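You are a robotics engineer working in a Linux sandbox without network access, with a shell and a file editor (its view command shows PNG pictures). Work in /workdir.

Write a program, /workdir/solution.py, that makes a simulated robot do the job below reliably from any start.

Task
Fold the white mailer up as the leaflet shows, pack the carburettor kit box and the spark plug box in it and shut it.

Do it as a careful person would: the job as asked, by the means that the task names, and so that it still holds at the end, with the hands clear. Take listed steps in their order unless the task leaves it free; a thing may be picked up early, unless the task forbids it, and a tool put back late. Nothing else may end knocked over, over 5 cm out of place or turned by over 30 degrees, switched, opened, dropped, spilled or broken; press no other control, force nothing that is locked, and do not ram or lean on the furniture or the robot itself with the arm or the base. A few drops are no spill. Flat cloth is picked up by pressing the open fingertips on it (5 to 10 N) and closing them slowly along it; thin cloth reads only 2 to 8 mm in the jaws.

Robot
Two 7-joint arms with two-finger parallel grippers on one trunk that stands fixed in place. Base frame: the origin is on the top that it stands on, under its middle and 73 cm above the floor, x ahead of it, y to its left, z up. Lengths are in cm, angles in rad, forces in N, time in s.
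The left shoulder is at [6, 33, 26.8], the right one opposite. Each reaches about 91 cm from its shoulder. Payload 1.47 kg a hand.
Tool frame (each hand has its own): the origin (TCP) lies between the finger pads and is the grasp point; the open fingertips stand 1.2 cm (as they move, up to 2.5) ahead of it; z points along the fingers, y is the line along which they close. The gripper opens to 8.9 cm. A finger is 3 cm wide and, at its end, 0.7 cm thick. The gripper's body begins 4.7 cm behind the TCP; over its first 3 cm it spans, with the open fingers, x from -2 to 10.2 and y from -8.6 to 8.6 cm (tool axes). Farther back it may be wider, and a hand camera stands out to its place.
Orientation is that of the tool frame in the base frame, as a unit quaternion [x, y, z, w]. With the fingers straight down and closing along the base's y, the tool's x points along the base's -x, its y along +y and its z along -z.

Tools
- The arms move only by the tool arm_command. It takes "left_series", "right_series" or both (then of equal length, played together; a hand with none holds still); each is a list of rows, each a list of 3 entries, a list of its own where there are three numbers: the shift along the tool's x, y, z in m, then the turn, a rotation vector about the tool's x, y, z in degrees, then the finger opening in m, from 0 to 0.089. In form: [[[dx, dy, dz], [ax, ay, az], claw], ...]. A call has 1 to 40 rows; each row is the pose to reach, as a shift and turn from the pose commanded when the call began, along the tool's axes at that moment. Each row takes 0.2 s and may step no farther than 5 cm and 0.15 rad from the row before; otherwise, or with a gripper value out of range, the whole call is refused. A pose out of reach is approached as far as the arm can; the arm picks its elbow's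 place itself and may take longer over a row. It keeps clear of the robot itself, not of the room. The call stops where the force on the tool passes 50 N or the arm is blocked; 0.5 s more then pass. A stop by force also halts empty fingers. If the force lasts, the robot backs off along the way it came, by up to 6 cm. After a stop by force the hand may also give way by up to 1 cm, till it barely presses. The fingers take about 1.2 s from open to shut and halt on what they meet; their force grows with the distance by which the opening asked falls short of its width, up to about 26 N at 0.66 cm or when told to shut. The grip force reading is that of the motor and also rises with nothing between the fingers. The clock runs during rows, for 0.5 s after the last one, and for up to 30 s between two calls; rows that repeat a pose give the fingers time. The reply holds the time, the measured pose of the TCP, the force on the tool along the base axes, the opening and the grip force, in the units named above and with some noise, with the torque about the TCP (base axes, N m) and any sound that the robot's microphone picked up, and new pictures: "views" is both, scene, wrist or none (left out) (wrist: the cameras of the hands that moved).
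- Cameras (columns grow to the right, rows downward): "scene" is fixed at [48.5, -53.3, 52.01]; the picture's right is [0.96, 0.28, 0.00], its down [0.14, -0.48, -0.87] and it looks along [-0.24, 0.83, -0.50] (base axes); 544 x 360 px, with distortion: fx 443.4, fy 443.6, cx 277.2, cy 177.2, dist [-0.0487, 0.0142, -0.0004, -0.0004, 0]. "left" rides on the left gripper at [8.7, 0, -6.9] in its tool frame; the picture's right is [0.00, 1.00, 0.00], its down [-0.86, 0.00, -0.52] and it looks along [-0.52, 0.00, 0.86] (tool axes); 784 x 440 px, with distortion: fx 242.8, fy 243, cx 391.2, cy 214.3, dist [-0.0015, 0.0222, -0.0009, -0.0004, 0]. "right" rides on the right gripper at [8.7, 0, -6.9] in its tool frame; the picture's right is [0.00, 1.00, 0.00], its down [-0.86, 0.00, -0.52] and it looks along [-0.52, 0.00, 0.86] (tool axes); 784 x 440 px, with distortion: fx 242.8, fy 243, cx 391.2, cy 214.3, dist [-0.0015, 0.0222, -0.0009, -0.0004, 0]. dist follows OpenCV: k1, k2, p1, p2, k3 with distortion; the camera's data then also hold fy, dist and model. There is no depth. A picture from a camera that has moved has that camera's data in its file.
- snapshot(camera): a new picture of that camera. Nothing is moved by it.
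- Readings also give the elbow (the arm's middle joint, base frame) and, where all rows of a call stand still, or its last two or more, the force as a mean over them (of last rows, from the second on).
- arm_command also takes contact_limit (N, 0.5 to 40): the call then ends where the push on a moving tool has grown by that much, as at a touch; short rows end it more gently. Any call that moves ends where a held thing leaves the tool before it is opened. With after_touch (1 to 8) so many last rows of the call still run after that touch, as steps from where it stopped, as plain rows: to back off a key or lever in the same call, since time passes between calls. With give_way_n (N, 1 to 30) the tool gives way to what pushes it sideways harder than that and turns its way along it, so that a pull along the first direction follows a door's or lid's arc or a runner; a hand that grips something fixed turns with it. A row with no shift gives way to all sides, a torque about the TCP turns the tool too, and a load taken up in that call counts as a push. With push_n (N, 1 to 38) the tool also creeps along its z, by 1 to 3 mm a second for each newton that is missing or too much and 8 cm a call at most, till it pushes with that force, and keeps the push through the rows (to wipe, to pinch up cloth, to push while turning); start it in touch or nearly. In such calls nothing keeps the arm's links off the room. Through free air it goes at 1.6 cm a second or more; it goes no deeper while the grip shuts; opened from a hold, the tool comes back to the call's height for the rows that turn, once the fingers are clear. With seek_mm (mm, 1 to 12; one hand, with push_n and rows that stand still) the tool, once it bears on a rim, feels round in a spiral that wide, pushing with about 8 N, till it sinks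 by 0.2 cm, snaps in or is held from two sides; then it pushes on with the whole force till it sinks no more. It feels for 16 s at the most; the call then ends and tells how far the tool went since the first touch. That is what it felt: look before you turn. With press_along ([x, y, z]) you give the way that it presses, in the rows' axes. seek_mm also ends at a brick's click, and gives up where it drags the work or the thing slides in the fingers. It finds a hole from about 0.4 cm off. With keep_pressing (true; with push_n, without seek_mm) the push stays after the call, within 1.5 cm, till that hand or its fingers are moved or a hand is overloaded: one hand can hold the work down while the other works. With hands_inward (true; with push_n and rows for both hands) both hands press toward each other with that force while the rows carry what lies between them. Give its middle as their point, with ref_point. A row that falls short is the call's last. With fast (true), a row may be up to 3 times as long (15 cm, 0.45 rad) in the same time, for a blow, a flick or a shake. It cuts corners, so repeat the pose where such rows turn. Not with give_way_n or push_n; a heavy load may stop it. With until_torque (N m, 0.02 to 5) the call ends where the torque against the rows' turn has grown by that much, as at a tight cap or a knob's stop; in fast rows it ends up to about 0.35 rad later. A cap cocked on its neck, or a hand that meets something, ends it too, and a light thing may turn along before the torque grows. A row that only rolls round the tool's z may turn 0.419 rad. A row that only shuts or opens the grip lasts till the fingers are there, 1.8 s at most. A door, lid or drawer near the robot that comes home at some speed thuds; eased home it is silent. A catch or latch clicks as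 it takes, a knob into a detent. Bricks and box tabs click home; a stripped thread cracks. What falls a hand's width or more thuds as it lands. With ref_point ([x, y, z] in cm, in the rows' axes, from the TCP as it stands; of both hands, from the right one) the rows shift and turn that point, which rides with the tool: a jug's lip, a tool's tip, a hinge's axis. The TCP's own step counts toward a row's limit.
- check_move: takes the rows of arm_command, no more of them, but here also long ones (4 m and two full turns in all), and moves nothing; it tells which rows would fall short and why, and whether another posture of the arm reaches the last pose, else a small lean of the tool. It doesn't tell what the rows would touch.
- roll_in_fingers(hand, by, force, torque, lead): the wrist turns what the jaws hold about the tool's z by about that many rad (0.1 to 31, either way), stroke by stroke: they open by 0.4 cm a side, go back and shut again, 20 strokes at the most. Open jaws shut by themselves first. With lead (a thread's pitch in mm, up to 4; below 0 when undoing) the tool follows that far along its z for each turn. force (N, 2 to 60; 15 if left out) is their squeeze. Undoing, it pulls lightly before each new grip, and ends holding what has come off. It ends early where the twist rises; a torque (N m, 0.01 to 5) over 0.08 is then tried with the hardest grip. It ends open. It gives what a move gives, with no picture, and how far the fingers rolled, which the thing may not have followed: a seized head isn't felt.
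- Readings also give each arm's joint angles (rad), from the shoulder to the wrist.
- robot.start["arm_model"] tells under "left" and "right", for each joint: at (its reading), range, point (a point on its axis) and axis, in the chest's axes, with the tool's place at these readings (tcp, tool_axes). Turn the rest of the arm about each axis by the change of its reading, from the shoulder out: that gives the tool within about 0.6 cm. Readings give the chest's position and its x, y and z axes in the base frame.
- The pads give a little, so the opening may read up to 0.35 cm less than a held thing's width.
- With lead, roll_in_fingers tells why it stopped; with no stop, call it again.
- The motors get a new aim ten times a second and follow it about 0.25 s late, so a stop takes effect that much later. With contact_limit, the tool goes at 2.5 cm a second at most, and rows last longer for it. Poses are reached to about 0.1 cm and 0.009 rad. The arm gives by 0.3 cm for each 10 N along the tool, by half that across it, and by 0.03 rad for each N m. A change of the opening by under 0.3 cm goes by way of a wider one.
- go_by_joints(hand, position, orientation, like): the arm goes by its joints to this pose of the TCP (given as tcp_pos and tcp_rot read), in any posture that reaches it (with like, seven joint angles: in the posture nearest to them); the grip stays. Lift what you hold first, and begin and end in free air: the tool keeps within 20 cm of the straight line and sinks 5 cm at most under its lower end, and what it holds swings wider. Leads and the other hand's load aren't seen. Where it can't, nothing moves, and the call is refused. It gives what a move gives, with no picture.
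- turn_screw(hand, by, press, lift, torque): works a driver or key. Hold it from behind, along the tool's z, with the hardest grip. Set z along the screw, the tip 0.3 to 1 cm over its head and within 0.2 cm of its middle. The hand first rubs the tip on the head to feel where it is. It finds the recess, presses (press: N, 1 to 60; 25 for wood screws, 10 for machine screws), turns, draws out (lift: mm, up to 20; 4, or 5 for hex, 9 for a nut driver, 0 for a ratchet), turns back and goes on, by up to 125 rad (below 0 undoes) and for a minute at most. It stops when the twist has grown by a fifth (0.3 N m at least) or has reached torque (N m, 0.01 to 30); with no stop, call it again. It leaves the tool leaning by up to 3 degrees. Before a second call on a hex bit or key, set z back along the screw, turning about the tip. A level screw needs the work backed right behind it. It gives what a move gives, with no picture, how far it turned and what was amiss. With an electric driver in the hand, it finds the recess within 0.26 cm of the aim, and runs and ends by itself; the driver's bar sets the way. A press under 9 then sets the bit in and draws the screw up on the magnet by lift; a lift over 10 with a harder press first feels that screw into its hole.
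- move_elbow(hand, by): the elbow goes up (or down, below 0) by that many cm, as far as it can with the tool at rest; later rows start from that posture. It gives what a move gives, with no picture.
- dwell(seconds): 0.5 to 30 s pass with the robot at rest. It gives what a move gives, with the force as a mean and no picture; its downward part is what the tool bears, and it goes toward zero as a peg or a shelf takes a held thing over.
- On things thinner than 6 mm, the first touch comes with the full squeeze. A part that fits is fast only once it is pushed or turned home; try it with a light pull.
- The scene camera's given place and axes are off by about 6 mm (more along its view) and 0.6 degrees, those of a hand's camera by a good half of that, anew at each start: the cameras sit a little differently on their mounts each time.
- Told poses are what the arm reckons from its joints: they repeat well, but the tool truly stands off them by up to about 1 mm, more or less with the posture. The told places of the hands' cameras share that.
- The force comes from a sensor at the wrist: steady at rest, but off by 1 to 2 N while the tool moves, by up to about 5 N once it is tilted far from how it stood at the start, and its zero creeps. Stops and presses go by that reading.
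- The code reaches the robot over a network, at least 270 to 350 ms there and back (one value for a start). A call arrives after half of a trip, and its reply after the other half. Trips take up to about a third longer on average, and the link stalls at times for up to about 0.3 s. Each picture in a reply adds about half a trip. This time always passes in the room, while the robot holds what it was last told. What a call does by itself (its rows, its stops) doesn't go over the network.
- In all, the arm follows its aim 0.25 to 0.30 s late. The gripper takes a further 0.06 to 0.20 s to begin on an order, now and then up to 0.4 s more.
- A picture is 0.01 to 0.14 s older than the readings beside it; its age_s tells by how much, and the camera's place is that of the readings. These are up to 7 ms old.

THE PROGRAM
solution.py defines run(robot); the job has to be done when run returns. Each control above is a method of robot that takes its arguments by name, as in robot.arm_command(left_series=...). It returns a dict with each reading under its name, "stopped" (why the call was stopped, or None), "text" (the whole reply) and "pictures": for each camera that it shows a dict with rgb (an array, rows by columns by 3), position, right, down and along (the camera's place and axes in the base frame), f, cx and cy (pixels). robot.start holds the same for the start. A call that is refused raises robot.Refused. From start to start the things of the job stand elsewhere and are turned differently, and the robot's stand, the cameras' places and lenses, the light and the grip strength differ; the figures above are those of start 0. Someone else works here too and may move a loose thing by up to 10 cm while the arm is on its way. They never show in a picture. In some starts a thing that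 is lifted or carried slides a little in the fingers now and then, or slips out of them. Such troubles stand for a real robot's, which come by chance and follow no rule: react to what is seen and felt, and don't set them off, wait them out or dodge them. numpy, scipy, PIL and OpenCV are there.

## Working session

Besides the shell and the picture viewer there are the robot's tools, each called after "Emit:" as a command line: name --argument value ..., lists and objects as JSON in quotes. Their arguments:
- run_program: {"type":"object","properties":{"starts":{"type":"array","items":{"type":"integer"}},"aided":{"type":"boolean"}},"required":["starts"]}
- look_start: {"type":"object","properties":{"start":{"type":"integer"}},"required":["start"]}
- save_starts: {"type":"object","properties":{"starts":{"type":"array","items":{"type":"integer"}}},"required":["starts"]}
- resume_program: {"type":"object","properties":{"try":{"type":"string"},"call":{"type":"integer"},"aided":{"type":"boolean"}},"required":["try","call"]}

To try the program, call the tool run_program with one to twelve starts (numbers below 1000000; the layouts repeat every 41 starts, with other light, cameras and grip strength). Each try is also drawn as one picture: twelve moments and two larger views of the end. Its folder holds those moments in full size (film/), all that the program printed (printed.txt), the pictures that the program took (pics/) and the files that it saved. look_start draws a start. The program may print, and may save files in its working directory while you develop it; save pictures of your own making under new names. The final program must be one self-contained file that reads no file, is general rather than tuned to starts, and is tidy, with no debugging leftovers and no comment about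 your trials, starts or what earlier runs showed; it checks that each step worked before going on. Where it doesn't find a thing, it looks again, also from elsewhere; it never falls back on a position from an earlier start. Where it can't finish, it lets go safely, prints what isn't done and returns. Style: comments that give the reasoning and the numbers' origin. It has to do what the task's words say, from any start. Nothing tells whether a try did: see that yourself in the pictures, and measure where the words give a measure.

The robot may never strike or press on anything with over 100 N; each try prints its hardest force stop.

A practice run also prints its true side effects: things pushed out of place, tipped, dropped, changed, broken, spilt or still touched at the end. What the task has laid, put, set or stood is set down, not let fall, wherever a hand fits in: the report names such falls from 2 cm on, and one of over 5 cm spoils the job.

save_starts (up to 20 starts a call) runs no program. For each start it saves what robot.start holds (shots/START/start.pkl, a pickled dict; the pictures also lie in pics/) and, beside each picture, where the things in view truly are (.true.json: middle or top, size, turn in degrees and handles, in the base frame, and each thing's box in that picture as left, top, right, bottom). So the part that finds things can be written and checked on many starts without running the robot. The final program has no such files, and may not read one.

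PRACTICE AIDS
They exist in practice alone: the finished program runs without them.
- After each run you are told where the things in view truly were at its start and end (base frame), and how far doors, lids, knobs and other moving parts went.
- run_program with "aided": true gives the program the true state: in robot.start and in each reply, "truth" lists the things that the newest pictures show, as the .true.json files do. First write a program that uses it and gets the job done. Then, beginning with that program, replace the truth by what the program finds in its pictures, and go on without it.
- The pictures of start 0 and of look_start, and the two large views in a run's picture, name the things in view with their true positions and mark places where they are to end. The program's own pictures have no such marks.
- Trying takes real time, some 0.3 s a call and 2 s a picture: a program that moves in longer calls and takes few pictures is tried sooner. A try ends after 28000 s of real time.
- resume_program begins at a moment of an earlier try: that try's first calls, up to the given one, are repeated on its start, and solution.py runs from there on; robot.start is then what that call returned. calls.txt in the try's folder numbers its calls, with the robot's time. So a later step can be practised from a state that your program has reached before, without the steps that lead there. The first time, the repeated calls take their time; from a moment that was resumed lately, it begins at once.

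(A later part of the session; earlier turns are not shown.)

```bash
cd /workdir; sed -n 1,380p src/f_job.py
```

```text
# ---------------------------------------------------------------- the job

# Where the mailer is worked on.  A hand needs some 24 cm from its own column, and the lid must
# clear the pole, so the mailer is slid and turned between the steps.
HAND_OVER = Frame(25, 4, 95)                                # either hand reaches the front wall
SPREAD = Frame(27, 12, 160)                                 # the back wall is creased here
WORK = {1: Frame(26, -3, 67), -1: Frame(26.5, 1, 112)}      # each side is rolled here
SQUARE = Frame(27, 0, 90)                                   # both hands reach the lid's wings
SHUT = Frame(27, -4, 90)                                    # the left hand gets behind the box
# Spots beside all that, for a carton that lies in the way or too near a column.
PARKING = {1: [(26, y) for y in (38, 44, 50, 56, 62)], -1: [(26, -34)]}

PRY_V = -5              # the front wall is pried beside its notch, across from the hand's own side
FLAP_U = 2              # the side flaps are pushed here, where the hand clears the lid
SLACK = 2               # the fingers open this much wider than a carton
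TOUCH = 8               # N; a descent ends on anything that it meets with this force


class Job:
    def __init__(self, robot):
        self.arms = Arms(robot)
        self.go = self.arms.go
        self.errors = {hand: np.zeros(6) for hand in SIDE}
        self.mailer = None
        self.cartons = {}

    # ------------------------------------------------------------ looking

    def view(self, hand):
        picture = self.arms.robot.snapshot(camera=hand)['pictures'][hand]
        return View(hand, picture, self.arms.capsules(hand), self.errors[hand])

    def look(self, *hands, loose=()):
        """Measure the mailer, and its `loose` folds, from where the hands are."""
        views = [self.view(hand) for hand in hands]
        expected = self.mailer
        guesses = [lambda: [expected],
                   lambda: [expected.bent({name: expected.folds.get(name, 0) + by}) for name in loose for by in (-12, 12)],
                   lambda: search_places(views, expected, 2.8, 8, 0.7),
                   lambda: search_places(views, expected, 12, 35, 1.2)]
        fits = []
        for guess in guesses:
            fits += [refine(views, refine(views, start, loose), loose, widest=0.4) for start in guess()]
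            best = max(fits, key=lambda fit: fit.support)
            if best.support > 0.55:
                break
        need(best.support > 0.3, 'the mailer is not to be seen as it should be')
        self.mailer = best
        return best

    def home(self, *hands, opening=None):
        for hand in hands:
            self.arms.travel(hand, HOME[hand]._replace(claw=opening))

    def survey(self):
        """Find the blank and the cartons.  The blank's known outline, seen from three sides and
        heights, also shows how each camera truly sits."""
        for _ in range(3):
            self.home(LEFT, RIGHT, opening=8.9)
            views = [self.view(hand) for hand in SIDE]
            for hand, side in SIDE.items():
                for place, axes in (((30, 9 + 5 * side, 13), tool(0)),
                                    ((27, 9 + side, 20), tool(-90 * side, 20, 90 * side)),
                                    ((32, 9 - side, 14), tool(180, 31, 0))):
                    self.go(hand, Pose(np.array(place, float), axes, None), WAIT)
                    views.append(self.view(hand))
                self.home(hand)
            if self.find_blank(views):
                break
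        else:
            raise Failed('the flat mailer is not to be found')
        for kind in (CARBURETTOR_KIT, SPARK_PLUG):
            self.cartons[kind] = find_carton(views, kind) or self.seek_carton(kind)

    def find_blank(self, views):
        def fitted(guess):
            for error in self.errors.values():
                error[:] = 0
            guess = search_places(views[2:], guess, 2.1, 6, 0.7)[0]
            return refine(views, refine(views, guess, calibrate=True), calibrate=True, widest=0.5)

        guesses = search_places(views[3::3], Mailer(22, 10, 90, {}), 26, 180, 2.0)
        self.mailer = fitted(max(guesses, key=lambda guess: fitted(guess).support))
        # If the blank was moved meanwhile, the pictures disagree.
        agree = [refine([view], self.mailer, widest=0.3) for view in views[2:]]
        return self.mailer.support > 0.6 and all(fit.support > 0.5 and fit.near(self.mailer, 0.5, 1.5) for fit in agree)

    def seek_carton(self, kind):
        """Look for a carton from above each side of the bench, and from behind each column."""
        for x, y, camera, lean in ((30, 36, 0, 0), (32, 46, 150, 31), (30, 20, 180, 31), (20, 60, 100, 15), (26, 56, 30, 10)):
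            for hand, side in SIDE.items():
                if y > 50 and side < 0:
                    continue
                self.arms.travel(hand, Pose(np.array([x, side * y, 24.0]), tool(side * camera, lean, side * camera + 180), 8.9))
                carton = find_carton([self.view(hand)], kind)
                self.home(hand)
                if carton:
                    return carton
        raise Failed(f'the {kind.name} is not to be found')

    # ------------------------------------------------------------ the cartons

    @staticmethod
    def carton_grip(carton, camera, lean, u, height=0.0, opening=0):
        """Across the carton's width at u, leaning toward its +u end.  The fingers' lowest
        corner stays clear of the blank, which may lie beside it."""
        tips = [u, 0, carton.lift + 0.4 + 1.5 * sin(lean) + height]
        return carton.pose(tips, tool(camera, lean, 0), max(opening, carton.width), opening)

    @staticmethod
    def carton_way(carton, goal):
        """Straight out from beside the columns first."""
        out = Frame(max(carton.o[0], 24), carton.o[1], carton.yaw)
        return [carton.at(frame) for frame in [carton] + carton.way_to(out) + out.way_to(goal)]

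    def plan_move(self, carton, goals, grips, enough=0.25):
        """The hand, the carton's end, the grip and the goal with which a move is easiest."""
        best = (-np.inf,)
        near = HAND[1 if carton.o[1] > 0 else -1]
        # Farther out, the near hand's arm is in the other's way.
        hands = [near, HAND[-SIDE[near]]] if abs(carton.o[1]) < 20 else [near]
        # Things up to 9 cm high stand about the back of the bench beyond the left column.
        corner = np.array([14, 43 if carton.o[0] > 19 else max(43, carton.o[1] + 6), 0])
        things = [(corner + z * Z, corner + z * Z + 30 * way, 0.5) for z in (2, 5, 8.5) for way in (-X, Y)]
        for hand, grip, end in itertools.product(hands, grips, (0, 180)):
            start = carton.changed([0, 0, end])
            model, low = self.arms.model[hand], self.carton_grip(start, *grip, 0, carton.width + SLACK)
            pick = [backed(raised(low, 2.5), 10), raised(low, 2.5), low]
            if model.ease(*pick, things=things) <= best[0]:
                continue
            for goal in goals:
                ease = model.ease(*pick, *[self.carton_grip(place, *grip, 2) for place in self.carton_way(start, goal)[::-7][::-1]],
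                                  things=things)
                if ease > best[0]:
                    best = (ease, hand, start, grip, goal)
                if ease > enough:
                    return best
        return best

    def pick(self, kind, plan):
        """Take hold of a carton as `plan(carton)` says; look first, as it may have been moved."""
        for _ in range(5):
            ease, hand, carton, grip, goal = plan(self.cartons[kind])
            need(ease > -0.05, f'the {kind.name} is out of reach')
            wide = carton.width + SLACK
            above = self.carton_grip(carton, *grip, 2.5, wide)
            self.arms.travel(hand, backed(raised(above, 3), 10)._replace(claw=8.9))
            self.go(hand, backed(above, 7)._replace(claw=8.9), WAIT)
            seen = find_carton([self.view(hand)], kind, carton)
            if seen and abs(wrap(seen.yaw - carton.yaw)) > 90:
                seen = seen.changed([0, 0, 180])
            if seen and seen.near(carton, 1.5, 12):
                carton = seen
                self.go(hand, claw(wide), self.carton_grip(carton, *grip, 2.5, wide), WAIT)
                if self.go(hand, self.carton_grip(carton, *grip, 0, wide), contact_limit=TOUCH):
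                    self.go(hand, WAIT, self.carton_grip(carton, *grip), WAIT, WAIT)
                    if self.holds(hand, carton):
                        return hand, carton, grip, goal
                self.go(hand, claw(wide), WAIT)
                seen = None
            self.go(hand, backed(raised(self.arms.aim[hand], 4), 8))
            self.home(hand, opening=8.9)
            self.cartons[kind] = seen or self.seek_carton(kind)
        raise Failed(f'the {kind.name} cannot be gripped')

    def holds(self, hand, carton):
        return abs(self.arms.opening(hand) - carton.width + 0.1) < 0.55

    def set_down(self, hand, carton, grip):
        """Lower a held carton till it stands, which it does sooner if it slid in the fingers."""
        self.go(hand, self.carton_grip(carton, *grip, -0.25), contact_limit=3)
        self.go(hand, WAIT, claw(carton.width + 1.2), WAIT, WAIT)

    def swept(self):
        """Points on the bench that the blank, or a hand close above the bench, will pass."""
        route = [self.mailer, SPREAD, WORK[-1], WORK[1]]
        flat = self.mailer.edges()[::4]
        tray = flat[flat[:, 0] > -12]
        points = [frame.world(flat if leg == 0 else tray)
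                  for leg in range(3) for frame in [route[leg]] + route[leg].way_to(route[leg + 1])]
        points += [self.mailer.world([(u, v, 0) for u in (14, 17) for v in (-8, -5, -2)])]
        points += [frame.world([sided(side, u, v, 0) for u in (-1, 5) for v in (25, 28)]) for side, frame in WORK.items()]
        return np.vstack(points)

    def park(self, kind, obstacles):
        """Shift a carton, just clear of the bench, to a free spot where it is easy to pick."""
        def plan(carton):
            side = 1 if carton.o[1] > self.mailer.o[1] else -1
            spots = [Frame(x, y, 90 + turn) for x, y in PARKING[side] for turn in (0, -40, 40)]
            free = [spot for spot in spots if carton.at(spot).gaps(obstacles).min() > 2.5]
            # Leaning the wrist away from a column takes the arm out of its tightest bend.
            return self.plan_move(carton, free[:6] or [max(spots, key=lambda spot: carton.at(spot).gaps(obstacles).min())],
                                  [(0, 25, 0), (0, 38, 2.5), (0, 25, 3), (180, 20, 0), (180, 45, 2.5)])

        hand, carton, grip, goal = self.pick(kind, plan)
        self.go(hand, *[self.carton_grip(place, *grip, 0.9) for place in self.carton_way(carton, goal)], WAIT)
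        kept = self.holds(hand, carton)
        self.set_down(hand, carton.at(goal), grip)
        self.go(hand, raised(self.arms.aim[hand], 13))
        self.home(hand, opening=8.9)
        self.cartons[kind] = carton.at(goal) if kept else self.seek_carton(kind)

    def make_room(self):
        for kind in self.cartons:
            for _ in range(3):
                carton = self.cartons[kind]
                if carton.gaps(self.swept()).min() > 1.5 and self.packing_plan(carton, WORK[-1])[0] > 0.15:
                    break
                self.park(kind, self.swept())

    @staticmethod
    def packed(kind, tray):
        """The cartons lie side by side across the tray, where the open hand fits between the
        side walls, and leave the walls free for the wings and the tuck."""
        return Carton(*tray.world([-0.6, 1.9 if kind == CARBURETTOR_KIT else -3.7, 0])[:2], tray.yaw, kind, 2 * CARD)

    def packing_plan(self, carton, tray):
        # With less lean the hand meets the lid, with more the front wall.
        return self.plan_move(carton, [self.packed(carton.kind, tray)], [(0, 28, -1), (0, 18, -1)])

    def pack(self):
        for kind in self.cartons:
            for _ in range(4):
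                if self.put_in(kind):
                    break
                self.cartons[kind] = self.seek_carton(kind)
            else:
                raise Failed(f'the {kind.name} does not get into the mailer')

    def put_in(self, kind):
        if self.packing_plan(self.cartons[kind], self.mailer)[0] < 0.1:
            self.park(kind, self.mailer.world(self.mailer.edges()))
        hand, carton, grip, goal = self.pick(kind, lambda carton: self.packing_plan(carton, self.mailer))
        # The carton goes over the side wall with 1.5 cm to spare, and in front of the wings.
        beside = Frame(*self.mailer.world([4, 16 * np.sign(self.mailer.local(carton.o)[1]), 0])[:2], goal.yaw)
        self.go(hand, *[self.carton_grip(place, *grip, 8.2) for place in self.carton_way(carton, beside)], WAIT)
        if self.holds(hand, carton):
            carton = self.packed(kind, self.look(hand, loose=['lid']))
            self.go(hand, self.carton_grip(carton, *grip, 8), WAIT)
        if self.holds(hand, carton):
            self.go(hand, self.carton_grip(carton, *grip, 1.5), contact_limit=TOUCH)
            self.set_down(hand, carton, grip)
        self.go(hand, backed(self.arms.aim[hand], 12), claw(8.9), WAIT)
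        inside = self.lies_inside(self.view(hand), kind)
        self.home(hand)
        return inside

    def lies_inside(self, view, kind):
        """Whether the carton's colour shows low down between the tray's walls."""
        spots = np.stack(np.meshgrid(np.arange(-4.5, 4.6, 0.25), np.arange(-8, 8.1, 0.25), [kind.size[2] + 2 * CARD]), -1).reshape(-1, 3)
        spots = self.mailer.world(spots[~self.mailer.hides(spots, units(self.mailer.local(view.eye) - spots))])
        area = view.sample(np.float32(coloured(view, kind)), view.project(spots[view.sees(spots)])).sum() * 0.25 ** 2
        return area > 2.0

    # ------------------------------------------------------------ the front and back walls

    def push_on(self, hand, direction):
        return self.mailer.R.T @ self.arms.force(hand) @ direction

    def press(self, hand, u, v, axes, force):
        """Hold a flat panel down with shut fingers.  The arm gives about 1 cm for 30 N."""
        at = self.mailer.pose
        z = 2 * CARD + tip_reach(axes, Z)
        self.go(hand, at([u, v, z + 3], axes), WAIT)
        if not self.go(hand, at([u, v, z + 0.7], axes), WAIT, WAIT, contact_limit=TOUCH):
            return False
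        idle, z = self.push_on(hand, Z), z - 0.4
        for _ in range(4):
            self.go(hand, at([u, v, z], axes), WAIT, WAIT, step=0.3)
            missing = force - (self.push_on(hand, Z) - idle)
            if missing < 4:
                return True
            z -= min(0.5, missing / 30)
        return False

    def outer_pad(self, side, point, lean):
        """The pad of the outer of two open fingers at a point before the front wall's edge."""
        return self.mailer.pose(point - 1.6 * slope(-lean), rot(Y, lean) @ tool(-90 * side), 3.2)

    def pry(self, side, height, first_lean, plan):
        """Push the pad against the front wall's cut edge and take the edge up by friction.
        `plan` lists the wall's angle, the hand's lean and the push along the wall."""
        hand, hinge, radius, angle, lean = HAND[side], sided(side, HALF_DEPTH, PRY_V, height), 5.7, 0, first_lean
        self.go(hand, *[self.outer_pad(side, sided(side, 12.6, PRY_V, z), lean) for z in (3, 0.7)], WAIT, WAIT)
        idle = self.arms.force(hand) @ self.mailer.R
        self.go(hand, self.outer_pad(side, sided(side, 12.6, PRY_V, height), lean), WAIT,
                self.outer_pad(side, hinge + radius * X, lean), WAIT, WAIT, step=0.3)
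        for new_angle, new_lean, push in plan:
            excess = self.push_on(hand, slope(angle)) - idle @ slope(angle) - push
            new_radius = min(6.2, radius + np.clip(0.05 * excess, -0.25, 0.25))
            self.go(hand, *[self.outer_pad(side, hinge + np.interp(f, [0, 0.5], [radius, new_radius]) * slope(angle + (new_angle - angle) * f),
                                           lean + (new_lean - lean) * f) for f in (0.25, 0.5, 0.75, 1)], step=0.7)
            angle, lean, radius = new_angle, new_lean, new_radius

    def front_grip(self, fold, v, lean=0, opening=0, side=1):
        """A hand on the front wall, 3.4 cm deep, leaning toward its own side."""
        return self.mailer.bent({'front': fold}).pinch('front', sided(side, HALF_DEPTH + 2.9, v, CARD),
                                                       rot(Y, 90) @ tool(-90 * side, lean, 90 * side), opening)

    def pinches(self, hand):
        return 0.15 < self.arms.opening(hand) < 0.7

    def carry(self, hand, panel, *goals):
        """Move the holding hand so that the mailer goes through these states."""
        self.go(hand, *[self.mailer.riding(panel, self.arms.aim[hand], goal) for goal in goals])
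        self.mailer = goals[-1]

    def slide(self, hand, frame):
        self.carry(hand, 'floor', *[self.mailer.at(step) for step in self.mailer.way_to(frame)])

    def bend(self, hand, panel, angle):
        self.carry(hand, panel, *[self.mailer.bent({panel: a}) for a in steps(self.mailer.folds[panel], angle, 7)])

    def plan_prying(self):
        """The side whose hand pries, and where and how the other presses, in line with the push."""
        best = (-np.inf,)
        for side in HAND:
            prying = [self.outer_pad(side, sided(side, 15, PRY_V, 12), 6), self.outer_pad(side, sided(side, 11, PRY_V, 0), 6),
                      self.front_grip(50, PRY_V, 0, 3, side)]
            reach = self.arms.model[HAND[side]].ease(*prying)
            for u, lean, toward in ((-2, 10, 180), (-2, 20, 180), (-2, 15, 225), (-1, 20, 270), (-1, 20, 120), (0, 25, 90)):
                hold = sided(side, u, PRY_V, 0), tool(90 * side, lean, toward * side)
                low, high = (self.mailer.pose(hold[0] + z * Z, hold[1]) for z in (1, 12))
                ease = min(reach, self.arms.model[HAND[-side]].ease(high, low),
                           *[(self.arms.gap_between({HAND[side]: a, HAND[-side]: b}) - 2) / 10
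                             for a, b in zip(prying, (high, low, low))])
                if ease > best[0]:
                    best = (ease, side, *hold)
                if ease > 0.15:
                    return best
        return best

    def pry_front_wall(self):
        """Flat card cannot be pinched: one hand holds the floor down, the other pries.  Gives
        the hand that then has the wall."""
        for _ in range(4):
            planned = self.mailer
            ease, side, hold, axes = self.plan_prying()
            need(ease > -0.1, 'the front wall is out of reach')
            hand, holder = HAND[side], HAND[-side]
            self.arms.travel(holder, planned.pose(hold + 12 * Z, axes))
            self.arms.travel(hand, self.outer_pad(side, sided(side, 15, PRY_V, 12), 6))
            pressed = self.press(holder, *hold[:2], axes, 28)
            if self.look(LEFT, RIGHT, loose=['front']).near(planned, 1.5, 8) and pressed:
                # The first lift leaves the edge high enough for the fingertip to get under it.
                self.pry(side, 0.05, 6, [(6, 6, 11), (16, 6, 11), (26, 6, 11)])
                self.go(hand, *[self.outer_pad(side, sided(side, u, PRY_V, 1.6), lean) for u, lean in ((11.2, 10), (12.6, 15))])
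                self.pry(side, 0.25, 15, [(7, 18, 9), (17, 30, 8), (30, 42, 5)])
                self.go(hand, self.outer_pad(side, sided(side, HALF_DEPTH, PRY_V, CARD) + 4.6 * slope(36), 45),
                        self.front_grip(50, PRY_V, 0, 3, side), self.front_grip(50, PRY_V, 0, 0, side), WAIT, step=1)
                if not self.pinches(hand):
                    self.let_go(hand, 3.2)
            self.go(holder, raised(self.arms.aim[holder], 12))
            self.home(holder)
            if self.pinches(hand):
                self.mailer = self.mailer.bent({'front': 50})
                return hand
            self.home(hand)
        raise Failed('the front wall cannot be lifted')

    def grip_front_wall(self):
        """The left hand ends up with the front wall.  If the right hand pried, it first creases
        the wall so that it stays up."""
        if self.pry_front_wall() == RIGHT:
            self.slide(RIGHT, HAND_OVER)
            self.bend(RIGHT, 'front', 105)
            self.arms.dwell(2)
            self.bend(RIGHT, 'front', 54)
            self.let_go(RIGHT, 3)
            self.home(RIGHT)
            self.arms.travel(LEFT, backed(self.front_grip(54, PRY_V, 0, 3.5), 9))
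            front = self.look(LEFT, RIGHT, loose=['front']).folds['front']
            grip = self.front_grip(front, PRY_V, 0, 3.5)
            self.go(LEFT, backed(grip, 5), grip, WAIT, claw(0), WAIT)
            need(self.pinches(LEFT), 'the front wall is not in the fingers')

    def crease_walls(self):
        """A crease springs back by half of its deepest fold.  So the floor is swung right over
        the back wall, which lies on the bench with the lid; laid flat again, it leaves the back
        wall standing at some 70 degrees.  The front wall is overbent likewise."""
```

```bash
cd /workdir; sed -n 381,720p src/f_job.py; cat src/z_run.py
```

```text
        self.slide(LEFT, SPREAD)
        self.go(RIGHT, SPREAD.pose([-17, -17, 16], tool(300, 25, 200), 0), WAIT)
        mailer = self.look(RIGHT, LEFT)
        need(self.pinches(LEFT) and mailer.near(SPREAD, 3, 10), 'the front wall slipped out of the fingers')
        held, front, back = self.arms.aim[LEFT], mailer.folds['front'], mailer.folds.get('back', 0)

        def swing(start, end):
            # The front wall bends the other way meanwhile, which keeps the hand within reach.
            # Past upright, the hand bears down a little, so that the crease cannot slide away.
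            bent = [(a, mailer.bent({'front': np.interp(a, [0, 40, 100, 145], [front, 15, -18, -23])})) for a in steps(start, end, 6)]
            return [raised(mailer.swung(mailer.riding('front', held, state), [-HALF_DEPTH, 0, CARD], -Y, a),
                           np.interp(a, [90, 112, 145], [0, -0.25, 0])) for a, state in bent]

        axes = tool(270, 42, 180)
        self.go(LEFT, WAIT, *swing(0, back))
        self.go(RIGHT, mailer.pose([-15, 1, 8], axes))
        need(self.press(RIGHT, -10.2, 1, axes, 15), 'the back wall cannot be held down')
        self.go(LEFT, *swing(back, 112))
        self.go(RIGHT, mailer.pose([-15, 1, 5], axes), mailer.pose([-24, -8, 14], tool(270, 15, 180)))
        self.home(RIGHT)
        self.go(LEFT, *swing(112, 145))
        self.arms.dwell(20)
        self.go(LEFT, *swing(145, 0), held)
        self.mailer = mailer.bent({'back': 70})
        self.bend(LEFT, 'front', 112)
        self.arms.dwell(2)
        self.bend(LEFT, 'front', 58)
        need(self.pinches(LEFT), 'the front wall slipped out of the fingers')

    def regrip_front_wall(self):
        """Let the mailer settle, since the wall may have slid in the fingers, and grip anew."""
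        self.go(LEFT, claw(3), WAIT)
        self.go(RIGHT, self.lookout(-1), WAIT)
        front = self.look(RIGHT, LEFT, loose=['back', 'front']).folds['front']
        self.go(LEFT, self.front_grip(front, PRY_V, 0, 3), WAIT, claw(0), WAIT)
        need(self.pinches(LEFT), 'the front wall is not in the fingers')

    def raise_walls(self):
        for _ in range(3):
            self.crease_walls()
            self.slide(LEFT, WORK[-1])
            self.regrip_front_wall()
            if self.mailer.folds['back'] > 65:
                return
            self.home(RIGHT)
        raise Failed('the back wall does not stay up')

    def hold_front_upright(self):
        """The grip moves along the wall to its +v end, to leave the -v side to the other hand."""
        front = self.mailer.folds['front']
        self.go(LEFT, claw(3), WAIT, self.front_grip(front, 5.3, 25, 3), self.front_grip(front, 5.3, 25), WAIT)
        need(self.pinches(LEFT), 'the front wall is not in the fingers')
        # Past upright, the front wall would be in the way of the side walls' tops.
        self.bend(LEFT, 'front', 90)
        self.bend(LEFT, 'front', 86)
        self.look(RIGHT, LEFT, loose=['back'])

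    # ------------------------------------------------------------ the ears

    def lookout(self, side):
        """From here a hand sees its side of the mailer, and comes down to it."""
        return self.mailer.pose(sided(side, -3, 20, 13), tool(0, 42, 90 * side))

    def ear_path(self, side, wall, first, last):
        """Shut fingertips push an ear round its crease, 3.4 cm out from it."""
        front = 1 if wall == 'front' else -1
        up, inward = (slope(self.mailer.folds[wall] + a) * [front, 1, 1] for a in (0, 90))
        hinge, path = sided(side, HALF_DEPTH * front, EAR_HINGE, CARD) + 2.6 * up, []
        for angle in np.r_[first, steps(first, last, 13)]:
            # The hand leans outward, and off the lid while it is at the back.
            axes = rot(Y, np.interp(angle, [50, 110], [10, 25]) * (front < 0)) \
                @ tool(0, np.interp(angle, [65, 140], [50 - 5 * front, 22]), 90 * side)
            along = cos(angle) * side * Y + sin(angle) * inward
            outer = sin(angle) * side * Y - cos(angle) * inward
            path.append(self.mailer.pose(hinge + 3.4 * along + (CARD + tip_reach(axes, outer)) * outer, axes))
        return path

    def fold_ears(self, side, back_fold):
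        """Folded nearly flat against its wall, an ear springs back to about square."""
        hand, axes = HAND[side], tool(0, 48, 90 * side)

        def at(u, v, z):
            return self.mailer.pose(sided(side, u, v, z), axes)

        back, front = self.ear_path(side, 'back', -12, back_fold), self.ear_path(side, 'front', -12, 170)
        self.go(hand, at(-9, 18, 4), *back)
        self.arms.dwell(2)
        self.go(hand, *back[-2:5:-1], at(0, 17, 5), at(9, 17, 4), *front)
        self.arms.dwell(2)
        self.go(hand, *front[-2:5:-1], at(FLAP_U, 15, 5))
        self.mailer = self.mailer.bent({('back ear', side): back_fold / 2, ('front ear', side): 85})

    def ear_grip(self, u, z, width=2 * CARD, opening=0):
        return self.mailer.pose([u, -EAR_HINGE - 0.55 * (width > 1), z], tool(0, 20, 0), width, opening)

    def clasp_ears(self):
        """The right hand pinches both ears of its side at once, the back ear drawn down till the
        back wall is upright.  That holds both walls up and frees the left hand."""
        self.fold_ears(-1, 140)
        ears = [('back ear', -1), ('front ear', -1)]
        self.go(RIGHT, self.lookout(-1), WAIT)
        back = self.look(RIGHT, LEFT, loose=['back'] + ears).folds['back']
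        # The ear's tip sinks by 1 cm for each 13 degrees that the wall rises.
        u, z = -1.3, 1.6 + (90 - back) / 13
        self.go(RIGHT, self.mailer.pose([2, -14, 10], tool(0, 20, 0), 5), self.ear_grip(u + 2.5, z + 6, 5, 5), WAIT,
                self.ear_grip(u, z, 5, 5), WAIT, self.ear_grip(u, z), WAIT, WAIT)
        need(self.pinches(RIGHT), 'the ears are not in the fingers')
        z -= 0.1
        for forward in (0.8, 0.4, 0.4):
            sink = (88 - back) / 13
            u, z = u + forward * sink, z - sink
            self.go(RIGHT, self.ear_grip(u + 0.1, z - 0.6), WAIT, WAIT, self.ear_grip(u, z - 0.1), WAIT, step=0.25)
            self.mailer = self.mailer.bent({'back': 87, **dict.fromkeys(ears, 90)})
            back = self.look(RIGHT, LEFT, loose=['back']).folds['back']
            if back > 85.5:
                break
        need(back > 82, 'the back wall does not come upright')
        self.let_go(LEFT, 2.5)

    def let_go(self, hand, opening, away=9):
        self.go(hand, claw(opening), WAIT, WAIT, backed(self.arms.aim[hand], away)._replace(claw=None))

    # ------------------------------------------------------------ the sides

    def raise_flap(self, side):
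        """The holding hand tips the mailer by 6 degrees, so that a fingertip gets under the
        flap's end; the fingertip then swings the whole flap upright."""
        hand, holder, axes = HAND[side], HAND[-side], tool(0, 45, 90 * side)
        held = self.arms.aim[holder]

        def at(v, z):
            return self.mailer.pose(sided(side, FLAP_U, v, z), axes)

        arc = []
        for angle in steps(5, 90, 9):
            under = sided(side, 0, sin(angle), -cos(angle))
            clear = CARD + tip_reach(axes, under)
            arc.append(at(HALF_WIDTH + 11.5 * cos(angle) + clear * sin(angle), CARD + 11.5 * sin(angle) - clear * cos(angle)))
        self.go(hand, at(26, 7), at(25, 1.1))
        self.go(holder, self.mailer.swung(held, sided(side, 0, -12, 0), side * X, 6))
        self.go(hand, at(21, 1.1))
        self.arms.together({hand: arc[:1] * 3, holder: [held]})
        self.go(hand, *arc[1:], *[at(*place) for place in ((9.9, 11), (8.5, 10), (7, 8.95))])

    def roll_flap(self, side):
        """The fingers open astride the flap.  The outer one keeps the outer wall upright while
        the inner one rolls the rest over the ears and down.  Each row: v and z of the inner
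        fingertip, then of the outer."""
        def jaws(inner, outer):
            apart = outer - inner
            return self.mailer.pose(sided(side, FLAP_U, *(inner + outer) / 2),
                                    tool(0, np.degrees(np.arctan2(-apart[1], apart[0])), 90 * side), np.linalg.norm(apart))

        def path(*rows):
            rows = np.array(rows, float)
            return [jaws(row[:2], row[2:]) for a, b in zip(rows, rows[1:])
                    for row in np.linspace(a, b, int(np.abs(b - a).max() / 0.7) + 2)[1:]]

        self.go(HAND[side], *path((7, 8.95, 7.02, 8.93), (7, 8.95, 10.5, 5.45)), WAIT, WAIT, WAIT,
                *path((7, 8.95, 10.5, 5.45), (6, 6.8, 9.6, 3.7), (5.8, 5, 9.55, 3.4), (6.2, 3.2, 9.55, 3.2)))

    def astride(self, side, z, width, opening=None, u=-2):
        """Astride a side wall with the outer pad on its outer face, leaning off the lid."""
        return self.mailer.pose(sided(side, u, 9.48 - width / 2, z), tool(0, 26, 0), width, opening)

    def press_top(self, side, width, force, idle):
        """With the fingers this deep, the palm bears on the side wall's top."""
        z = 1.6 - force / 45
        for _ in range(3):
            self.go(HAND[side], self.astride(side, z, width), WAIT, WAIT, step=0.2)
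            missing = force - (self.push_on(HAND[side], Z) - idle)
            if missing < 4:
                break
            z -= min(0.5, missing / 24)

    def latch(self, side):
        """Squeeze the inner wall upright, then press the top down till the tab clicks home."""
        hand = HAND[side]
        self.arms.heard = ''
        self.go(hand, self.astride(side, 3, 3.4), self.astride(side, 1.9, 3.4), WAIT, step=1.5)
        idle = self.push_on(hand, Z)
        for _ in range(3):
            self.go(hand, self.astride(side, 1.9, 2.4), WAIT, WAIT)
            self.press_top(side, 2.4, 25, idle)
            self.go(hand, self.astride(side, 1.9, 2.4), WAIT, self.astride(side, 1.9, 1.1), self.astride(side, 1.9, 0.95, 0), WAIT, WAIT, step=0.25)
            self.go(hand, self.astride(side, 1.9, 1.4), WAIT, WAIT)
            self.press_top(side, 1.4, 28, idle)
            self.go(hand, self.astride(side, 2, 0.95, 1.5), WAIT)
            if 'click' in self.arms.heard:
                self.mailer = self.mailer.bent({(name, side): 90 for name in ('outer', 'top', 'inner', 'front ear', 'back ear')})
                return
        raise Failed(f"the {hand} side wall's tab does not click into its slot")

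    def first_side(self):
        self.go(LEFT, Pose(np.array([34.0, 24, 20]), tool(330, 10, 90), 0))
        self.slide(RIGHT, WORK[1])
        self.go(LEFT, self.lookout(1), WAIT)
        self.look(LEFT, RIGHT, loose=['back', 'front'])
        self.fold_ears(1, 170)
        self.raise_flap(1)
        self.roll_flap(1)
        self.latch(1)

    def second_side(self):
        """The left hand holds the finished wall, which now keeps the front and the back up."""
        self.go(LEFT, self.astride(1, 2.2, 0.95, 0), WAIT, WAIT)
        self.let_go(RIGHT, 3)
        self.go(RIGHT, Pose(np.array([32.0, -22, 18]), tool(0, 20, 270), 0))
        self.mailer = self.mailer.bent({'front': 84, 'back': 88, ('back ear', -1): 72, ('front ear', -1): 85})
        self.slide(LEFT, WORK[-1])
        self.go(RIGHT, self.lookout(-1), WAIT)
        self.look(RIGHT, LEFT, loose=['back', 'front', ('back ear', -1), ('front ear', -1)])
        # The back ear could not be overbent enough while its wall leant back.
        axes, path = tool(0, 48, -90), self.ear_path(-1, 'back', 60, 170)
        self.go(RIGHT, *[self.mailer.pose(point, axes) for point in ((0, -17, 9), (-1, -15, 3.5))], *path)
        self.arms.dwell(2)
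        self.go(RIGHT, *path[-2::-1], self.mailer.pose([FLAP_U, -15, 5], axes))
        self.raise_flap(-1)
        self.roll_flap(-1)
        self.latch(-1)
        self.arms.together({hand: [self.astride(side, 2.2, 0.95, 4), WAIT, WAIT, backed(self.astride(side, 2.2, 0.95, 4), 10)]
                            for hand, side in SIDE.items()})
        self.look(LEFT, RIGHT, loose=['back', 'front'])
        self.home(LEFT, RIGHT, opening=8.9)

    # ------------------------------------------------------------ the lid

    def tuck_grip(self, opening=0):
        """The right hand pinches the tuck from its -v end."""
        return self.mailer.pinch('tuck', [-25.6, -4.8, CARD], np.column_stack([X, -Z, Y]), opening)

    def crease_tuck(self):
        """The left hand holds the tray, which is too light to stand against the crease."""
        self.go(LEFT, backed(self.astride(1, 3.2, 0.95, 4, u=2), 11), WAIT)
        self.look(LEFT, loose=['lid'])
        self.go(LEFT, backed(self.astride(1, 3.2, 0.95, 4, u=2), 6), self.astride(1, 3.2, 0.95, 4, u=2), self.astride(1, 3.2, 0.95, 0, u=2), WAIT, WAIT)
        need(0.6 < self.arms.opening(LEFT) < 1.3, 'the side wall is not in the fingers')
        self.slide(LEFT, WORK[-1])
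        self.go(RIGHT, backed(self.tuck_grip(3.5), 9), WAIT)
        self.look(RIGHT, LEFT, loose=['lid', 'tuck'])
        self.go(RIGHT, self.tuck_grip(3.5), WAIT, self.tuck_grip(), WAIT, WAIT)
        need(self.pinches(RIGHT), 'the tuck is not in the fingers')
        # Leaning the lid forward first keeps the hand's camera away from the pole.
        states = [{'lid': a} for a in steps(self.mailer.folds['lid'], 26, 6)] \
            + [{'back': 90, 'lid': 26 - a / 5, 'tuck': a} for a in steps(0, 84, 7)] \
            + [{'back': 91, 'lid': 10, 'tuck': a} for a in steps(84, 40, 7)]
        self.carry(RIGHT, 'tuck', *[self.mailer.bent(folds) for folds in states])
        self.let_go(RIGHT, 3)
        self.go(RIGHT, HOME[RIGHT]._replace(claw=3.5))
        self.mailer = self.mailer.bent({'lid': 8, 'tuck': 43})
        self.slide(LEFT, SQUARE)
        self.let_go(LEFT, 3, 8)
        self.home(LEFT, RIGHT, opening=3.5)

    def wing_grip(self, side, opening=0):
        """A hand pinches a wing from the lid's free end, with its camera outward."""
        return self.mailer.pinch(('wing', side), sided(side, -17.85, WING_HINGE + 3.5, CARD),
                                 rot(Y, -90) @ tool(90 * side, 10, 90 * side), opening)

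    def carry_by_wings(self, *goals):
        self.arms.together({hand: [self.mailer.riding(('wing', side), self.arms.aim[hand], goal) for goal in goals]
                            for hand, side in SIDE.items()})
        self.mailer = goals[-1]

    def enter_wings(self):
        """Both hands fold their wings a little past square and lower the lid by them, till the
        wings' round edges are between the side walls."""
        self.arms.together({hand: [backed(self.wing_grip(side, 3.5), 7), WAIT] for hand, side in SIDE.items()})
        lid = self.look(LEFT, RIGHT, loose=['lid', 'tuck']).folds['lid']
        self.arms.together({hand: [backed(self.wing_grip(side, 3.5), 5), self.wing_grip(side, 3.5), WAIT, self.wing_grip(side), WAIT, WAIT]
                            for hand, side in SIDE.items()})
        need(self.pinches(LEFT) and self.pinches(RIGHT), 'a wing is not in the fingers')

        def state(lid_fold, wing_fold):
            return self.mailer.bent({'lid': lid_fold, ('wing', 1): wing_fold, ('wing', -1): wing_fold, 'tuck': 32})

        self.carry_by_wings(*[state(np.interp(a, [0, 96], [lid, 6]), a) for a in steps(0, 96, 7)],
                            *[state(a, np.interp(a, [30, 45], [96, 92])) for a in steps(6, 45, 5)])
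        self.carry_by_wings(*[self.mailer.at(frame) for frame in self.mailer.way_to(SHUT)])

    def lid_point(self, lid, v=0):
        """On the lid's outer face, 2.5 cm behind the tuck's crease."""
        return self.mailer.bent({'lid': lid}).point_on('lid', [-18.9, v, 0])

    def over_tuck(self, lid, tuck, out=4.5, v=0):
        """The open right hand astride the tuck's crease: one fingertip on the lid, the other
        `out` cm along the tuck.  Closing it folds the tuck with nothing inside the box."""
        rear = self.lid_point(lid, v)
        apart = self.mailer.bent({'lid': lid, 'tuck': tuck}).point_on('tuck', [-21.4 - out, v, 0]) - rear
        axes = rot(Y, np.degrees(np.arctan2(-apart[2], apart[0]))) @ tool(270, 20, 270)
        return backed(self.mailer.pose(rear + apart / 2, axes, np.linalg.norm(apart)), 1.5 * sin(20))

    def thumb(self, lid, width=7):
        """The rear fingertip alone on the lid."""
        pose = self.mailer.pose(self.lid_point(lid) + slope(-35) * width / 2, rot(Y, 35) @ tool(270, 20, 270), width)
        return backed(pose, 1.5 * sin(20))

    def backstop(self, u, v=0, z=4.5):
        return self.mailer.pose([u, v, z], rot(Y, -8) @ tool(75, 14, 90))

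    def shut_lid(self):
        at = self.mailer.pose
        over = self.over_tuck(44, 32, v=-1.5)
        self.let_go(RIGHT, 1.6, 4)
        self.go(RIGHT, at([8, -15, 14], tool(0, 45, 0), 2), at([4, -10, 20], tool(300, 20, 330), 6.5), backed(over, 4), over, WAIT)
        # Folding the tuck pushes the box backward, so the left hand stands behind it.
        self.let_go(LEFT, 1.6, 4)
        self.go(LEFT, at([8, 17, 14], tool(0, 45, 0), 2), at([-3, 17, 14], tool(50, 5, 45)),
                self.backstop(-9, 9, 11), self.backstop(-8), self.backstop(-6.5), WAIT)
        # The tuck's tip passes behind the front wall at 114 degrees, with the lid near 60.
        self.go(RIGHT, *[self.over_tuck(np.interp(a, [90, 114], [45, 46]), a, v=np.interp(a, [32, 60], [-1.5, 0])) for a in steps(32, 114, 5)], WAIT)
        self.go(RIGHT, *[self.over_tuck(a, np.interp(a, [57, 67], [114, 106]), np.interp(a, [51, 67], [4.5, 2.6])) for a in steps(46, 67, 3)], WAIT)
        self.go(RIGHT, self.thumb(68, 6), WAIT, *[self.thumb(a) for a in steps(68, 84, 4)], WAIT)
        idle = self.push_on(RIGHT, Z)
        for lid in (89, 92, 95, 97):
            self.go(RIGHT, self.thumb(lid), WAIT, WAIT)
            if self.push_on(RIGHT, Z) - idle > 8:
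                break
        self.go(RIGHT, raised(self.thumb(89), 12))
        self.go(LEFT, self.backstop(-8), self.backstop(-9, 9, 11), at([-3, 17, 16], tool(50, 5, 45)), WAIT)
        self.mailer = self.mailer.bent({'lid': 90, 'tuck': 88, ('wing', 1): 89, ('wing', -1): 89})
        shut = self.look(LEFT, RIGHT, loose=['lid']).folds['lid'] > 85
        self.home(LEFT, RIGHT)
        need(shut, 'the lid does not stay shut')


def run(robot):
    job = Job(robot)
    stages = [('find the mailer and the two boxes', [job.survey]),
              ('raise the front and back walls', [job.make_room, job.grip_front_wall, job.raise_walls]),
              ('fold the ears and the side walls', [job.hold_front_upright, job.clasp_ears, job.first_side, job.second_side]),
              ('pack the two boxes', [job.pack]),
              ('fold the wings and the tuck and shut the lid', [job.crease_tuck, job.enter_wings, job.shut_lid])]
    for number, (_, actions) in enumerate(stages):
        try:
            for action in actions:
                action()
        except (Failed, robot.Refused) as trouble:
            print(f'Stopped: {trouble}.  Not done:', '; '.join(name for name, _ in stages[number:]))
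            return
    print('The mailer is folded, packed and shut.')
```

```bash
cd /workdir; cat dev/h.py dev/mk.py dev/ed.py dev/lay.py dev/vt.py; echo ------; cat dev/t3.py; echo -----; cat dev/t6.py; nproc; ls runs | tail -20
```

```text
# ---- dev harness
import pickle,sys,base64
STAGES='survey make_room grip_front_wall raise_walls hold_front_upright clasp_ears first_side second_side pack crease_tuck enter_wings shut_lid'.split()
NAMES={'front':'front wall','back':'back wall','lid':'lid','tuck':'tuck flap'}
for _s,_n in((1,'right'),(-1,'left')):
    for _k,_v in(('front ear','front ear'),('back ear','back ear'),('wing','lid wing'),('outer','outer wall'),('top','wall top'),('inner','inner wall')): NAMES[_k,_s]=_n+' '+_v
def short(k): return k if isinstance(k,str) else ''.join(w[0] for w in k[0].split())+'+-'[k[1]<0]
def truth(r): return {t['name'].replace('white mailer','').strip() or 'base':t for t in r.get('truth',[])}
class Spy:
    def __init__(s,robot): s.r=robot; s.start=robot.start; s.Refused=robot.Refused; s.n=CALL0; s.T={}; s.log=open('log.txt','w'); s.last=robot.start
    def __getattr__(s,name):
        def f(**k):
            fr=sys._getframe(1); chain=[]
            while fr and len(chain)<2:
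                if fr.f_code.co_name not in('go','together','by_joints','travel','<listcomp>','f','view','dview','dlook','look'): chain.append(f'{fr.f_code.co_name}:{fr.f_lineno}')
                fr=fr.f_back
            s.n+=1
            try: r=getattr(s.r,name)(**k)
            except s.Refused as e: s.n-=1; print('REFUSED',chain,str(e)[:100]); raise
            s.last=r
            if name=='snapshot': s.T.update(truth(r)); return r
            hs=[h for h in SIDE if h+'_series' in k or k.get('hand')==h]
            note=[l[:150] for l in r['text'].split('\n') if not l.startswith(('left_','right_','chest','t:','truth','picture')) and l.strip()]
            line=f"{s.n} {r['t']} {' '.join(chain)} "+' '.join(f"{h[0]}{r[h+'_tcp_pos']} F{r[h+'_contact_force']} w{r[h+'_opening']} q4={r[h+'_joint angles'][3]} q7={r[h+'_joint angles'][6]} el{np.round(r[h+'_elbow']).tolist()}" for h in hs)+f' {note}'
            print(line,file=s.log,flush=True)
            if (r['stopped'] and 'as much as was asked' not in r['stopped']) or 'lean' in r['text'].replace('lean of','') or 'thud' in r['text']: print('!',s.n,chain,[x[:110] for x in note if 'allow a turn' not in x and 'so far' not in x])
            return r
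        return f
DATA=[]; PEND=[]
_view,_look,_together=Job.view,Job.look,Arms.together
def dview(j,hand):
    v=_view(j,hand); R=j.arms.robot
    PEND.append(dict(hand=hand,pic={k:(cv2.imencode('.png',x)[1] if k=='rgb' else x) for k,x in v.picture.items()},reading={k:x for k,x in j.arms.reading.items() if k not in('pictures','truth')},truth=truth(R.last),err=j.errors[hand].copy(),call=R.n,where=sys._getframe(1).f_code.co_name))
    DATA.append(PEND[-1]); return v
def report(j,tag,loose=()):
    T=j.arms.robot.T; M=j.mailer; out=f'{j.arms.robot.n} {tag} sup {M.support:.2f}'
    if 'base' in T:
        t=T['base']; d=M.R.T@(M.o-[*t['centre'][:2],0]); out+=f" at {t['centre'][:2]} {t['yaw']:.0f} err u{d[0]:.2f} v{d[1]:.2f} y{wrap(M.yaw-t['yaw']):.1f}"+(f" TILT {t['tilt']}" if t['tilt']>1 else '')
        for k,n in NAMES.items():
            if n in T and (k in loose or abs(M.folds.get(k,0)-T[n]['now'])>3): out+=f" {short(k)}={M.folds.get(k,0):.0f}/{T[n]['now']:.0f}"
    else: out+=f' at {np.round(M.o[:2],1)} {M.yaw:.0f} '+' '.join(f'{short(k)}={M.folds.get(k,0):.0f}' for k in loose)
    print(out)
def dlook(j,*hands,loose=(),**k):
    PEND.clear(); j.arms.robot.T={}; exp=j.mailer; tag=sys._getframe(1).f_code.co_name; err=None
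    try: _look(j,*hands,loose=loose,**k)
    except Failed as e: err=e
    for d in PEND: d.update(tag=tag,look=PEND[0]['call'],loose=loose,expected=(*exp.o[:2],exp.yaw,exp.folds))
    report(j,tag+(' LOST' if err else ''),loose); T=j.arms.robot.T
    if RESCUE and 'base' in T:
        t=T['base']; G=Mailer(*t['centre'][:2],t['yaw'],{**exp.folds,**{k:T[NAMES[k]]['now'] for k in loose if NAMES[k] in T}})
        if err or not j.mailer.near(G,.4,1.6) or any(abs(G.folds.get(k,0)-j.mailer.folds.get(k,0))>3.5 for k in loose if isinstance(k,str)): print('   RESCUED'); j.mailer=G; err=None
    if err: raise err
    return j.mailer
def dtogether(a,ways,*x,**k):
    ok=_together(a,ways,*x,**k)
    if not ok and not a.reading['stopped']: print('! SHORT',a.robot.n,list(ways))
    return ok
Job.view,Job.look,Arms.together=dview,dlook,dtogether
def pack_state(j): return dict(err=j.errors,M=(*j.mailer.o[:2],j.mailer.yaw,j.mailer.folds),C={k.name:(*c.o[:2],c.yaw) for k,c in j.cartons.items()},aim={h:tuple(p) for h,p in j.arms.aim.items()},model=j.arms.robot.start['arm_model'],call=j.arms.robot.n)
def run(robot):
    if STATE: S=pickle.loads(base64.b64decode(STATE)); robot.start.setdefault('arm_model',S['model'])
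    j=Job(Spy(robot)); states={}
    if STATE:
        j.errors=S['err']; j.mailer=Mailer(*S['M']); j.arms.aim={h:Pose(*p) for h,p in S['aim'].items()}
        j.cartons={k:Carton(*S['C'][k.name],k) for k in(CARBURETTOR_KIT,SPARK_PLUG)}
    try:
        for name in STAGES[STAGES.index(FIRST):STAGES.index(LAST)+1]:
            if j.mailer: states[name]=pickle.loads(pickle.dumps(pack_state(j)))
            print('==',name,j.arms.robot.n,j.arms.reading['t'],file=j.arms.robot.log); getattr(j,name)()
            if name=='survey':
                report(j,name); T=j.arms.robot.T
                print({k.name[:4]:np.round(c.o[:2]-T[k.name]['centre'][:2],1).tolist() for k,c in j.cartons.items() if k.name in T})
        print('ALL DONE',j.arms.reading['t'])
    except Failed as e: print('FAILED in',name,j.arms.robot.n,e)
    finally: pickle.dump(states,open('states.pkl','wb')); pickle.dump(DATA,open('data.pkl','wb'))
# usage: mk.py FIRST LAST [run folder to resume] [norescue]
import sys,glob,pickle,base64,ast
first,last=sys.argv[1:3]; st=None; call=0
if len(sys.argv)>3 and sys.argv[3]!='-':
    S=pickle.load(open(f'/workdir/runs/{sys.argv[3]}/states.pkl','rb'))[first]; st=base64.b64encode(pickle.dumps(S)).decode(); call=S['call']; print('resume at call',call)
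s=''.join(open(f).read() for f in sorted(glob.glob('/workdir/src/[a-y]_*.py')))
s+=f'FIRST={first!r}; LAST={last!r}; CALL0={call}; RESCUE={"norescue" not in sys.argv}; STATE={st!r}\n'+open('/workdir/dev/h.py').read()
ast.parse(s); open('/workdir/solution.py','w').write(s)
def sub(f,a,b,n=1):
    p='/workdir/'+f; s=open(p).read()
    assert s.count(a)>=1,('missing',a[:60])
    assert n==0 or s.count(a)==n,('count',s.count(a),a[:60])
    open(p,'w').write(s.replace(a,b))
def between(f,a,b,new):
    p='/workdir/'+f; s=open(p).read(); i=s.index(a); j=s.index(b,i); open(p,'w').write(s[:i]+new+s[j:])
J='src/f_job.py'; A='src/b_arms.py'; C='src/c_card.py'; D='src/d_eyes.py'; G='src/a_head.py'; H='dev/h.py'
import sys; sys.path.insert(0,'/workdir/dev')
import json,glob,pickle,numpy as np,cv2
from geo import PAN,Frame
from tools import *
def things(n):
    T={}
    for f in glob.glob(f'/workdir/shots/{n}/pics/*.true.json'):
        for t in json.load(open(f))['things']: T[t['name']]=t
    return T
if __name__=='__main__':
  tiles=[]
  for n in range(41):
    T=things(n); S=pickle.load(open(f'/workdir/shots/{n}/start.pkl','rb'))
    print(n,np.round(S['left_tcp_pos']),np.round(S['right_tcp_pos']),end=' | ' if n%3!=2 else '\n')
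    k=2.2; px=lambda p:(int((75-p[1])*k),int((55-p[0])*k))
    c=load(f'/workdir/shots/{n}/pics/000_scene')
    yy,xx=np.meshgrid(75-np.arange(int(130*k))/k,55-np.arange(int(75*k))/k)
    m=project(c,np.stack([xx,yy,0*xx],-1)).astype('float32'); im=np.ascontiguousarray(cv2.remap(c['rgb'],m[...,0],m[...,1],cv2.INTER_LINEAR)[:,:,::-1])
    t=T['white mailer']; M=Frame(t['centre'],t['yaw'])
    for kk,v in PAN.items(): cv2.polylines(im,[np.array([px(M.o+M.R@[a,b,0]) for a,b in v[3]])],True,(0,0,255) if kk=='fw' else (255,0,255),1)
    for nm,L,W,col in(('carburettor kit box',8,4.8,(0,255,255)),('spark plug box',8.2,2.4,(255,100,0))):
        if nm in T:
            t=T[nm]; F=Frame(t['centre'],t['yaw']); cv2.fillPoly(im,[np.array([px(F.o+F.R@[a*W/2,b*L/2,0]) for a,b in((1,1),(1,-1),(-1,-1),(-1,1))])],col)
    for p,r in(((6,33),6.3),((6,-33),6.3),((0,0),4.5)): cv2.circle(im,px(p),int(r*k),(0,255,0),1)
    cv2.putText(im,str(n),(3,14),0,.5,(255,255,255),2); tiles.append(im)
  tiles+=[tiles[0]*0]; cv2.imwrite('/workdir/dev/lay.png',np.vstack([np.hstack(tiles[i:i+6]) for i in range(0,42,6)]))
import sys,pickle,time,glob
exec(''.join(open(f).read() for f in sorted(glob.glob('/workdir/src/[a-e]_*.py'))))
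class FakeRobot: pass
START=pickle.load(open('/workdir/shots/31/start.pkl','rb'))
def mkviews(D,err=None):
    r=FakeRobot(); r.start=START; a=Arms(r); err=err or {h:np.zeros(6) for h in SIDE}; out=[]
    for d in D:
        if d['pic']['rgb'].ndim<3: d['pic']['rgb']=cv2.imdecode(d['pic']['rgb'],1)
        a.reading=d['reading']; out.append(View(d['hand'],d['pic'],a.capsules(d['hand']),err[d['hand']]))
    return out,err
def draw(v,M,sc=1.5,gain=1.0):
    im=np.clip(cv2.resize(v.picture['rgb'][:,:,::-1],None,fx=sc,fy=sc,interpolation=cv2.INTER_CUBIC)*gain,0,255).astype('uint8')
    n,off,nor,miss,w=match_edges(v,M,.2); P=v.project(M.world(M.edges()[n]+off))
    for p,m,ww in zip(P,miss,w): cv2.circle(im,tuple(np.rint(((p+.5)*sc-.5)*16).astype(int).tolist()),20,(0,255,0) if ww>.5 and abs(m)<.12 else (0,0,255),-1,cv2.LINE_AA,4)
    return im
def sheet(ims,cols,out='/workdir/dev/v.png'):
    ims=list(ims)
    while len(ims)%cols: ims.append(ims[0]*0)
    cv2.imwrite(out,np.vstack([np.hstack(ims[i:i+cols]) for i in range(0,len(ims),cols)]))

def load(run): return pickle.load(open(f'/workdir/runs/{run}/data.pkl','rb'))
def view_of(d): return mkviews([d],{d['hand']:d['err'].copy()})[0][0]
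------
exec(open('/workdir/dev/vt.py').read()); exec(open('/workdir/src/f_job.py').read())
sys.path.insert(0,'/workdir/dev'); from lay import things
r=FakeRobot(); r.start=START
from multiprocessing import Pool
def one(n):
    T=things(n); j=Job(r); t=T['white mailer']; j.mailer=Mailer(*t['centre'][:2],t['yaw'],{}); t0=time.time()
    e,side,hold,axes=j.plan_prying(); out=f"{n} {t['centre'][:2]} {t['yaw']:.0f} pry {HAND[side][0]} {e:.2f} {(-axes[:2,2]).round(1)} {time.time()-t0:.0f}s"
    for k in(CARBURETTOR_KIT,SPARK_PLUG):
        if k.name not in T: continue
        t=T[k.name]; c=Carton(*t['centre'][:2],t['yaw']+90,k); t0=time.time()
        p=j.packing_plan(c,WORK[-1]); g=j.gap(c,j.swept()); out+=f' | {k.name[:4]} {np.round(c.o[:2])} '
        if g>1.5 and p[0]>.15: out+=f'direct {p[0]:.2f}'
        else:
            j.cartons[k]=c
            class S(Exception): pass
            def pick(kind,plan): raise S(plan(c))
            j.pick=pick
            try: j.park(k,j.swept())
            except S as x: p=x.args[0]; out+=f'park {p[1][0]} {p[0]:.2f} {p[3]} y{p[4].o[1]:.0f}'
        out+=f' {time.time()-t0:.0f}s'
    return out
for o in Pool(2).map(one,range(41)): print(o)
-----
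exec(open('/workdir/dev/vt.py').read()); exec(open('/workdir/src/f_job.py').read())
sys.path.insert(0,'/workdir/dev'); from lay import things
r=FakeRobot(); r.start=START
from multiprocessing import Pool
def gaps(A,P):
    C={}
    for h,p in P.items():
        q=A.model[h].posture(p)
        if q is None: return -9,-9
        C[h]=(A.model[h].capsules(q),hand_capsules(p))
    (a,b),(c,d)=C.values()
    return min(capsule_gaps(a,c+d).min(),capsule_gaps(b,c).min()),capsule_gaps(b,d).min()
def one(n):
    T=things(n); j=Job(r); t=T['white mailer']; M=j.mailer=Mailer(*t['centre'][:2],t['yaw'],{}); A=j.arms; res=[]
    base=None
    for side in HAND:
      for v in(-5,5,-7,7):
       for cam in(-90,90):
        pad=lambda u,z:M.pose(np.array([u,v,z])-1.6*slope(-6),rot(Y,6)@tool(cam),3.2)
        pr=[pad(15,12),pad(11,0),M.bent({'front':50}).pinch('front',[8.05,v,CARD],rot(Y,90)@tool(cam),3)]
        reach=A.model[HAND[side]].ease(*pr)
        if reach<.05 and (side,v,cam)!=(1,-5,-90): continue
        for u,lean,to,c in itertools.chain([(-2,10,180,90)],itertools.product((-3,),(20,),(180,135,225,100,260),(90,270))):
            lo,hi=(M.pose([u,v,z],tool(c,lean,to)) for z in(1,12)); e=A.model[HAND[-side]].ease(hi,lo)
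            if e<.05 and base: continue
            g=np.min([gaps(A,{HAND[side]:a,HAND[-side]:b}) for a,b in zip(pr[:2],(hi,lo))],0)
            row=(round(min(reach,e,g[0]/20,(g[1]+1)/10),2),HAND[side][0],v,cam,(lean,to,c),round(reach,2),round(e,2),g.round(1).tolist())
            base=base or row; res.append(row)
    res.sort(reverse=True)
    return f"{n} {t['centre'][:2]} {t['yaw']:.0f} base {base[5:]}\n   "+'\n   '.join(map(str,res[:3] if base[0]<.12 else [])).replace('np.float64','')
for o in Pool(2).map(one,[31,2,0,24,35,8,26,30,32,17,40,19,6,16,34,29,10,23,38]): print(o.replace('np.float64','').strip())
2
050_start31
051_start31
052_start31
053_start31
054_start31
055_start10
055_start32
055_start35
056_start31
057_start31
058_start31
059_start31
060_start31
061_start31
062_start0
062_start1
062_start2
062_start24
062_start32
062_start35
```

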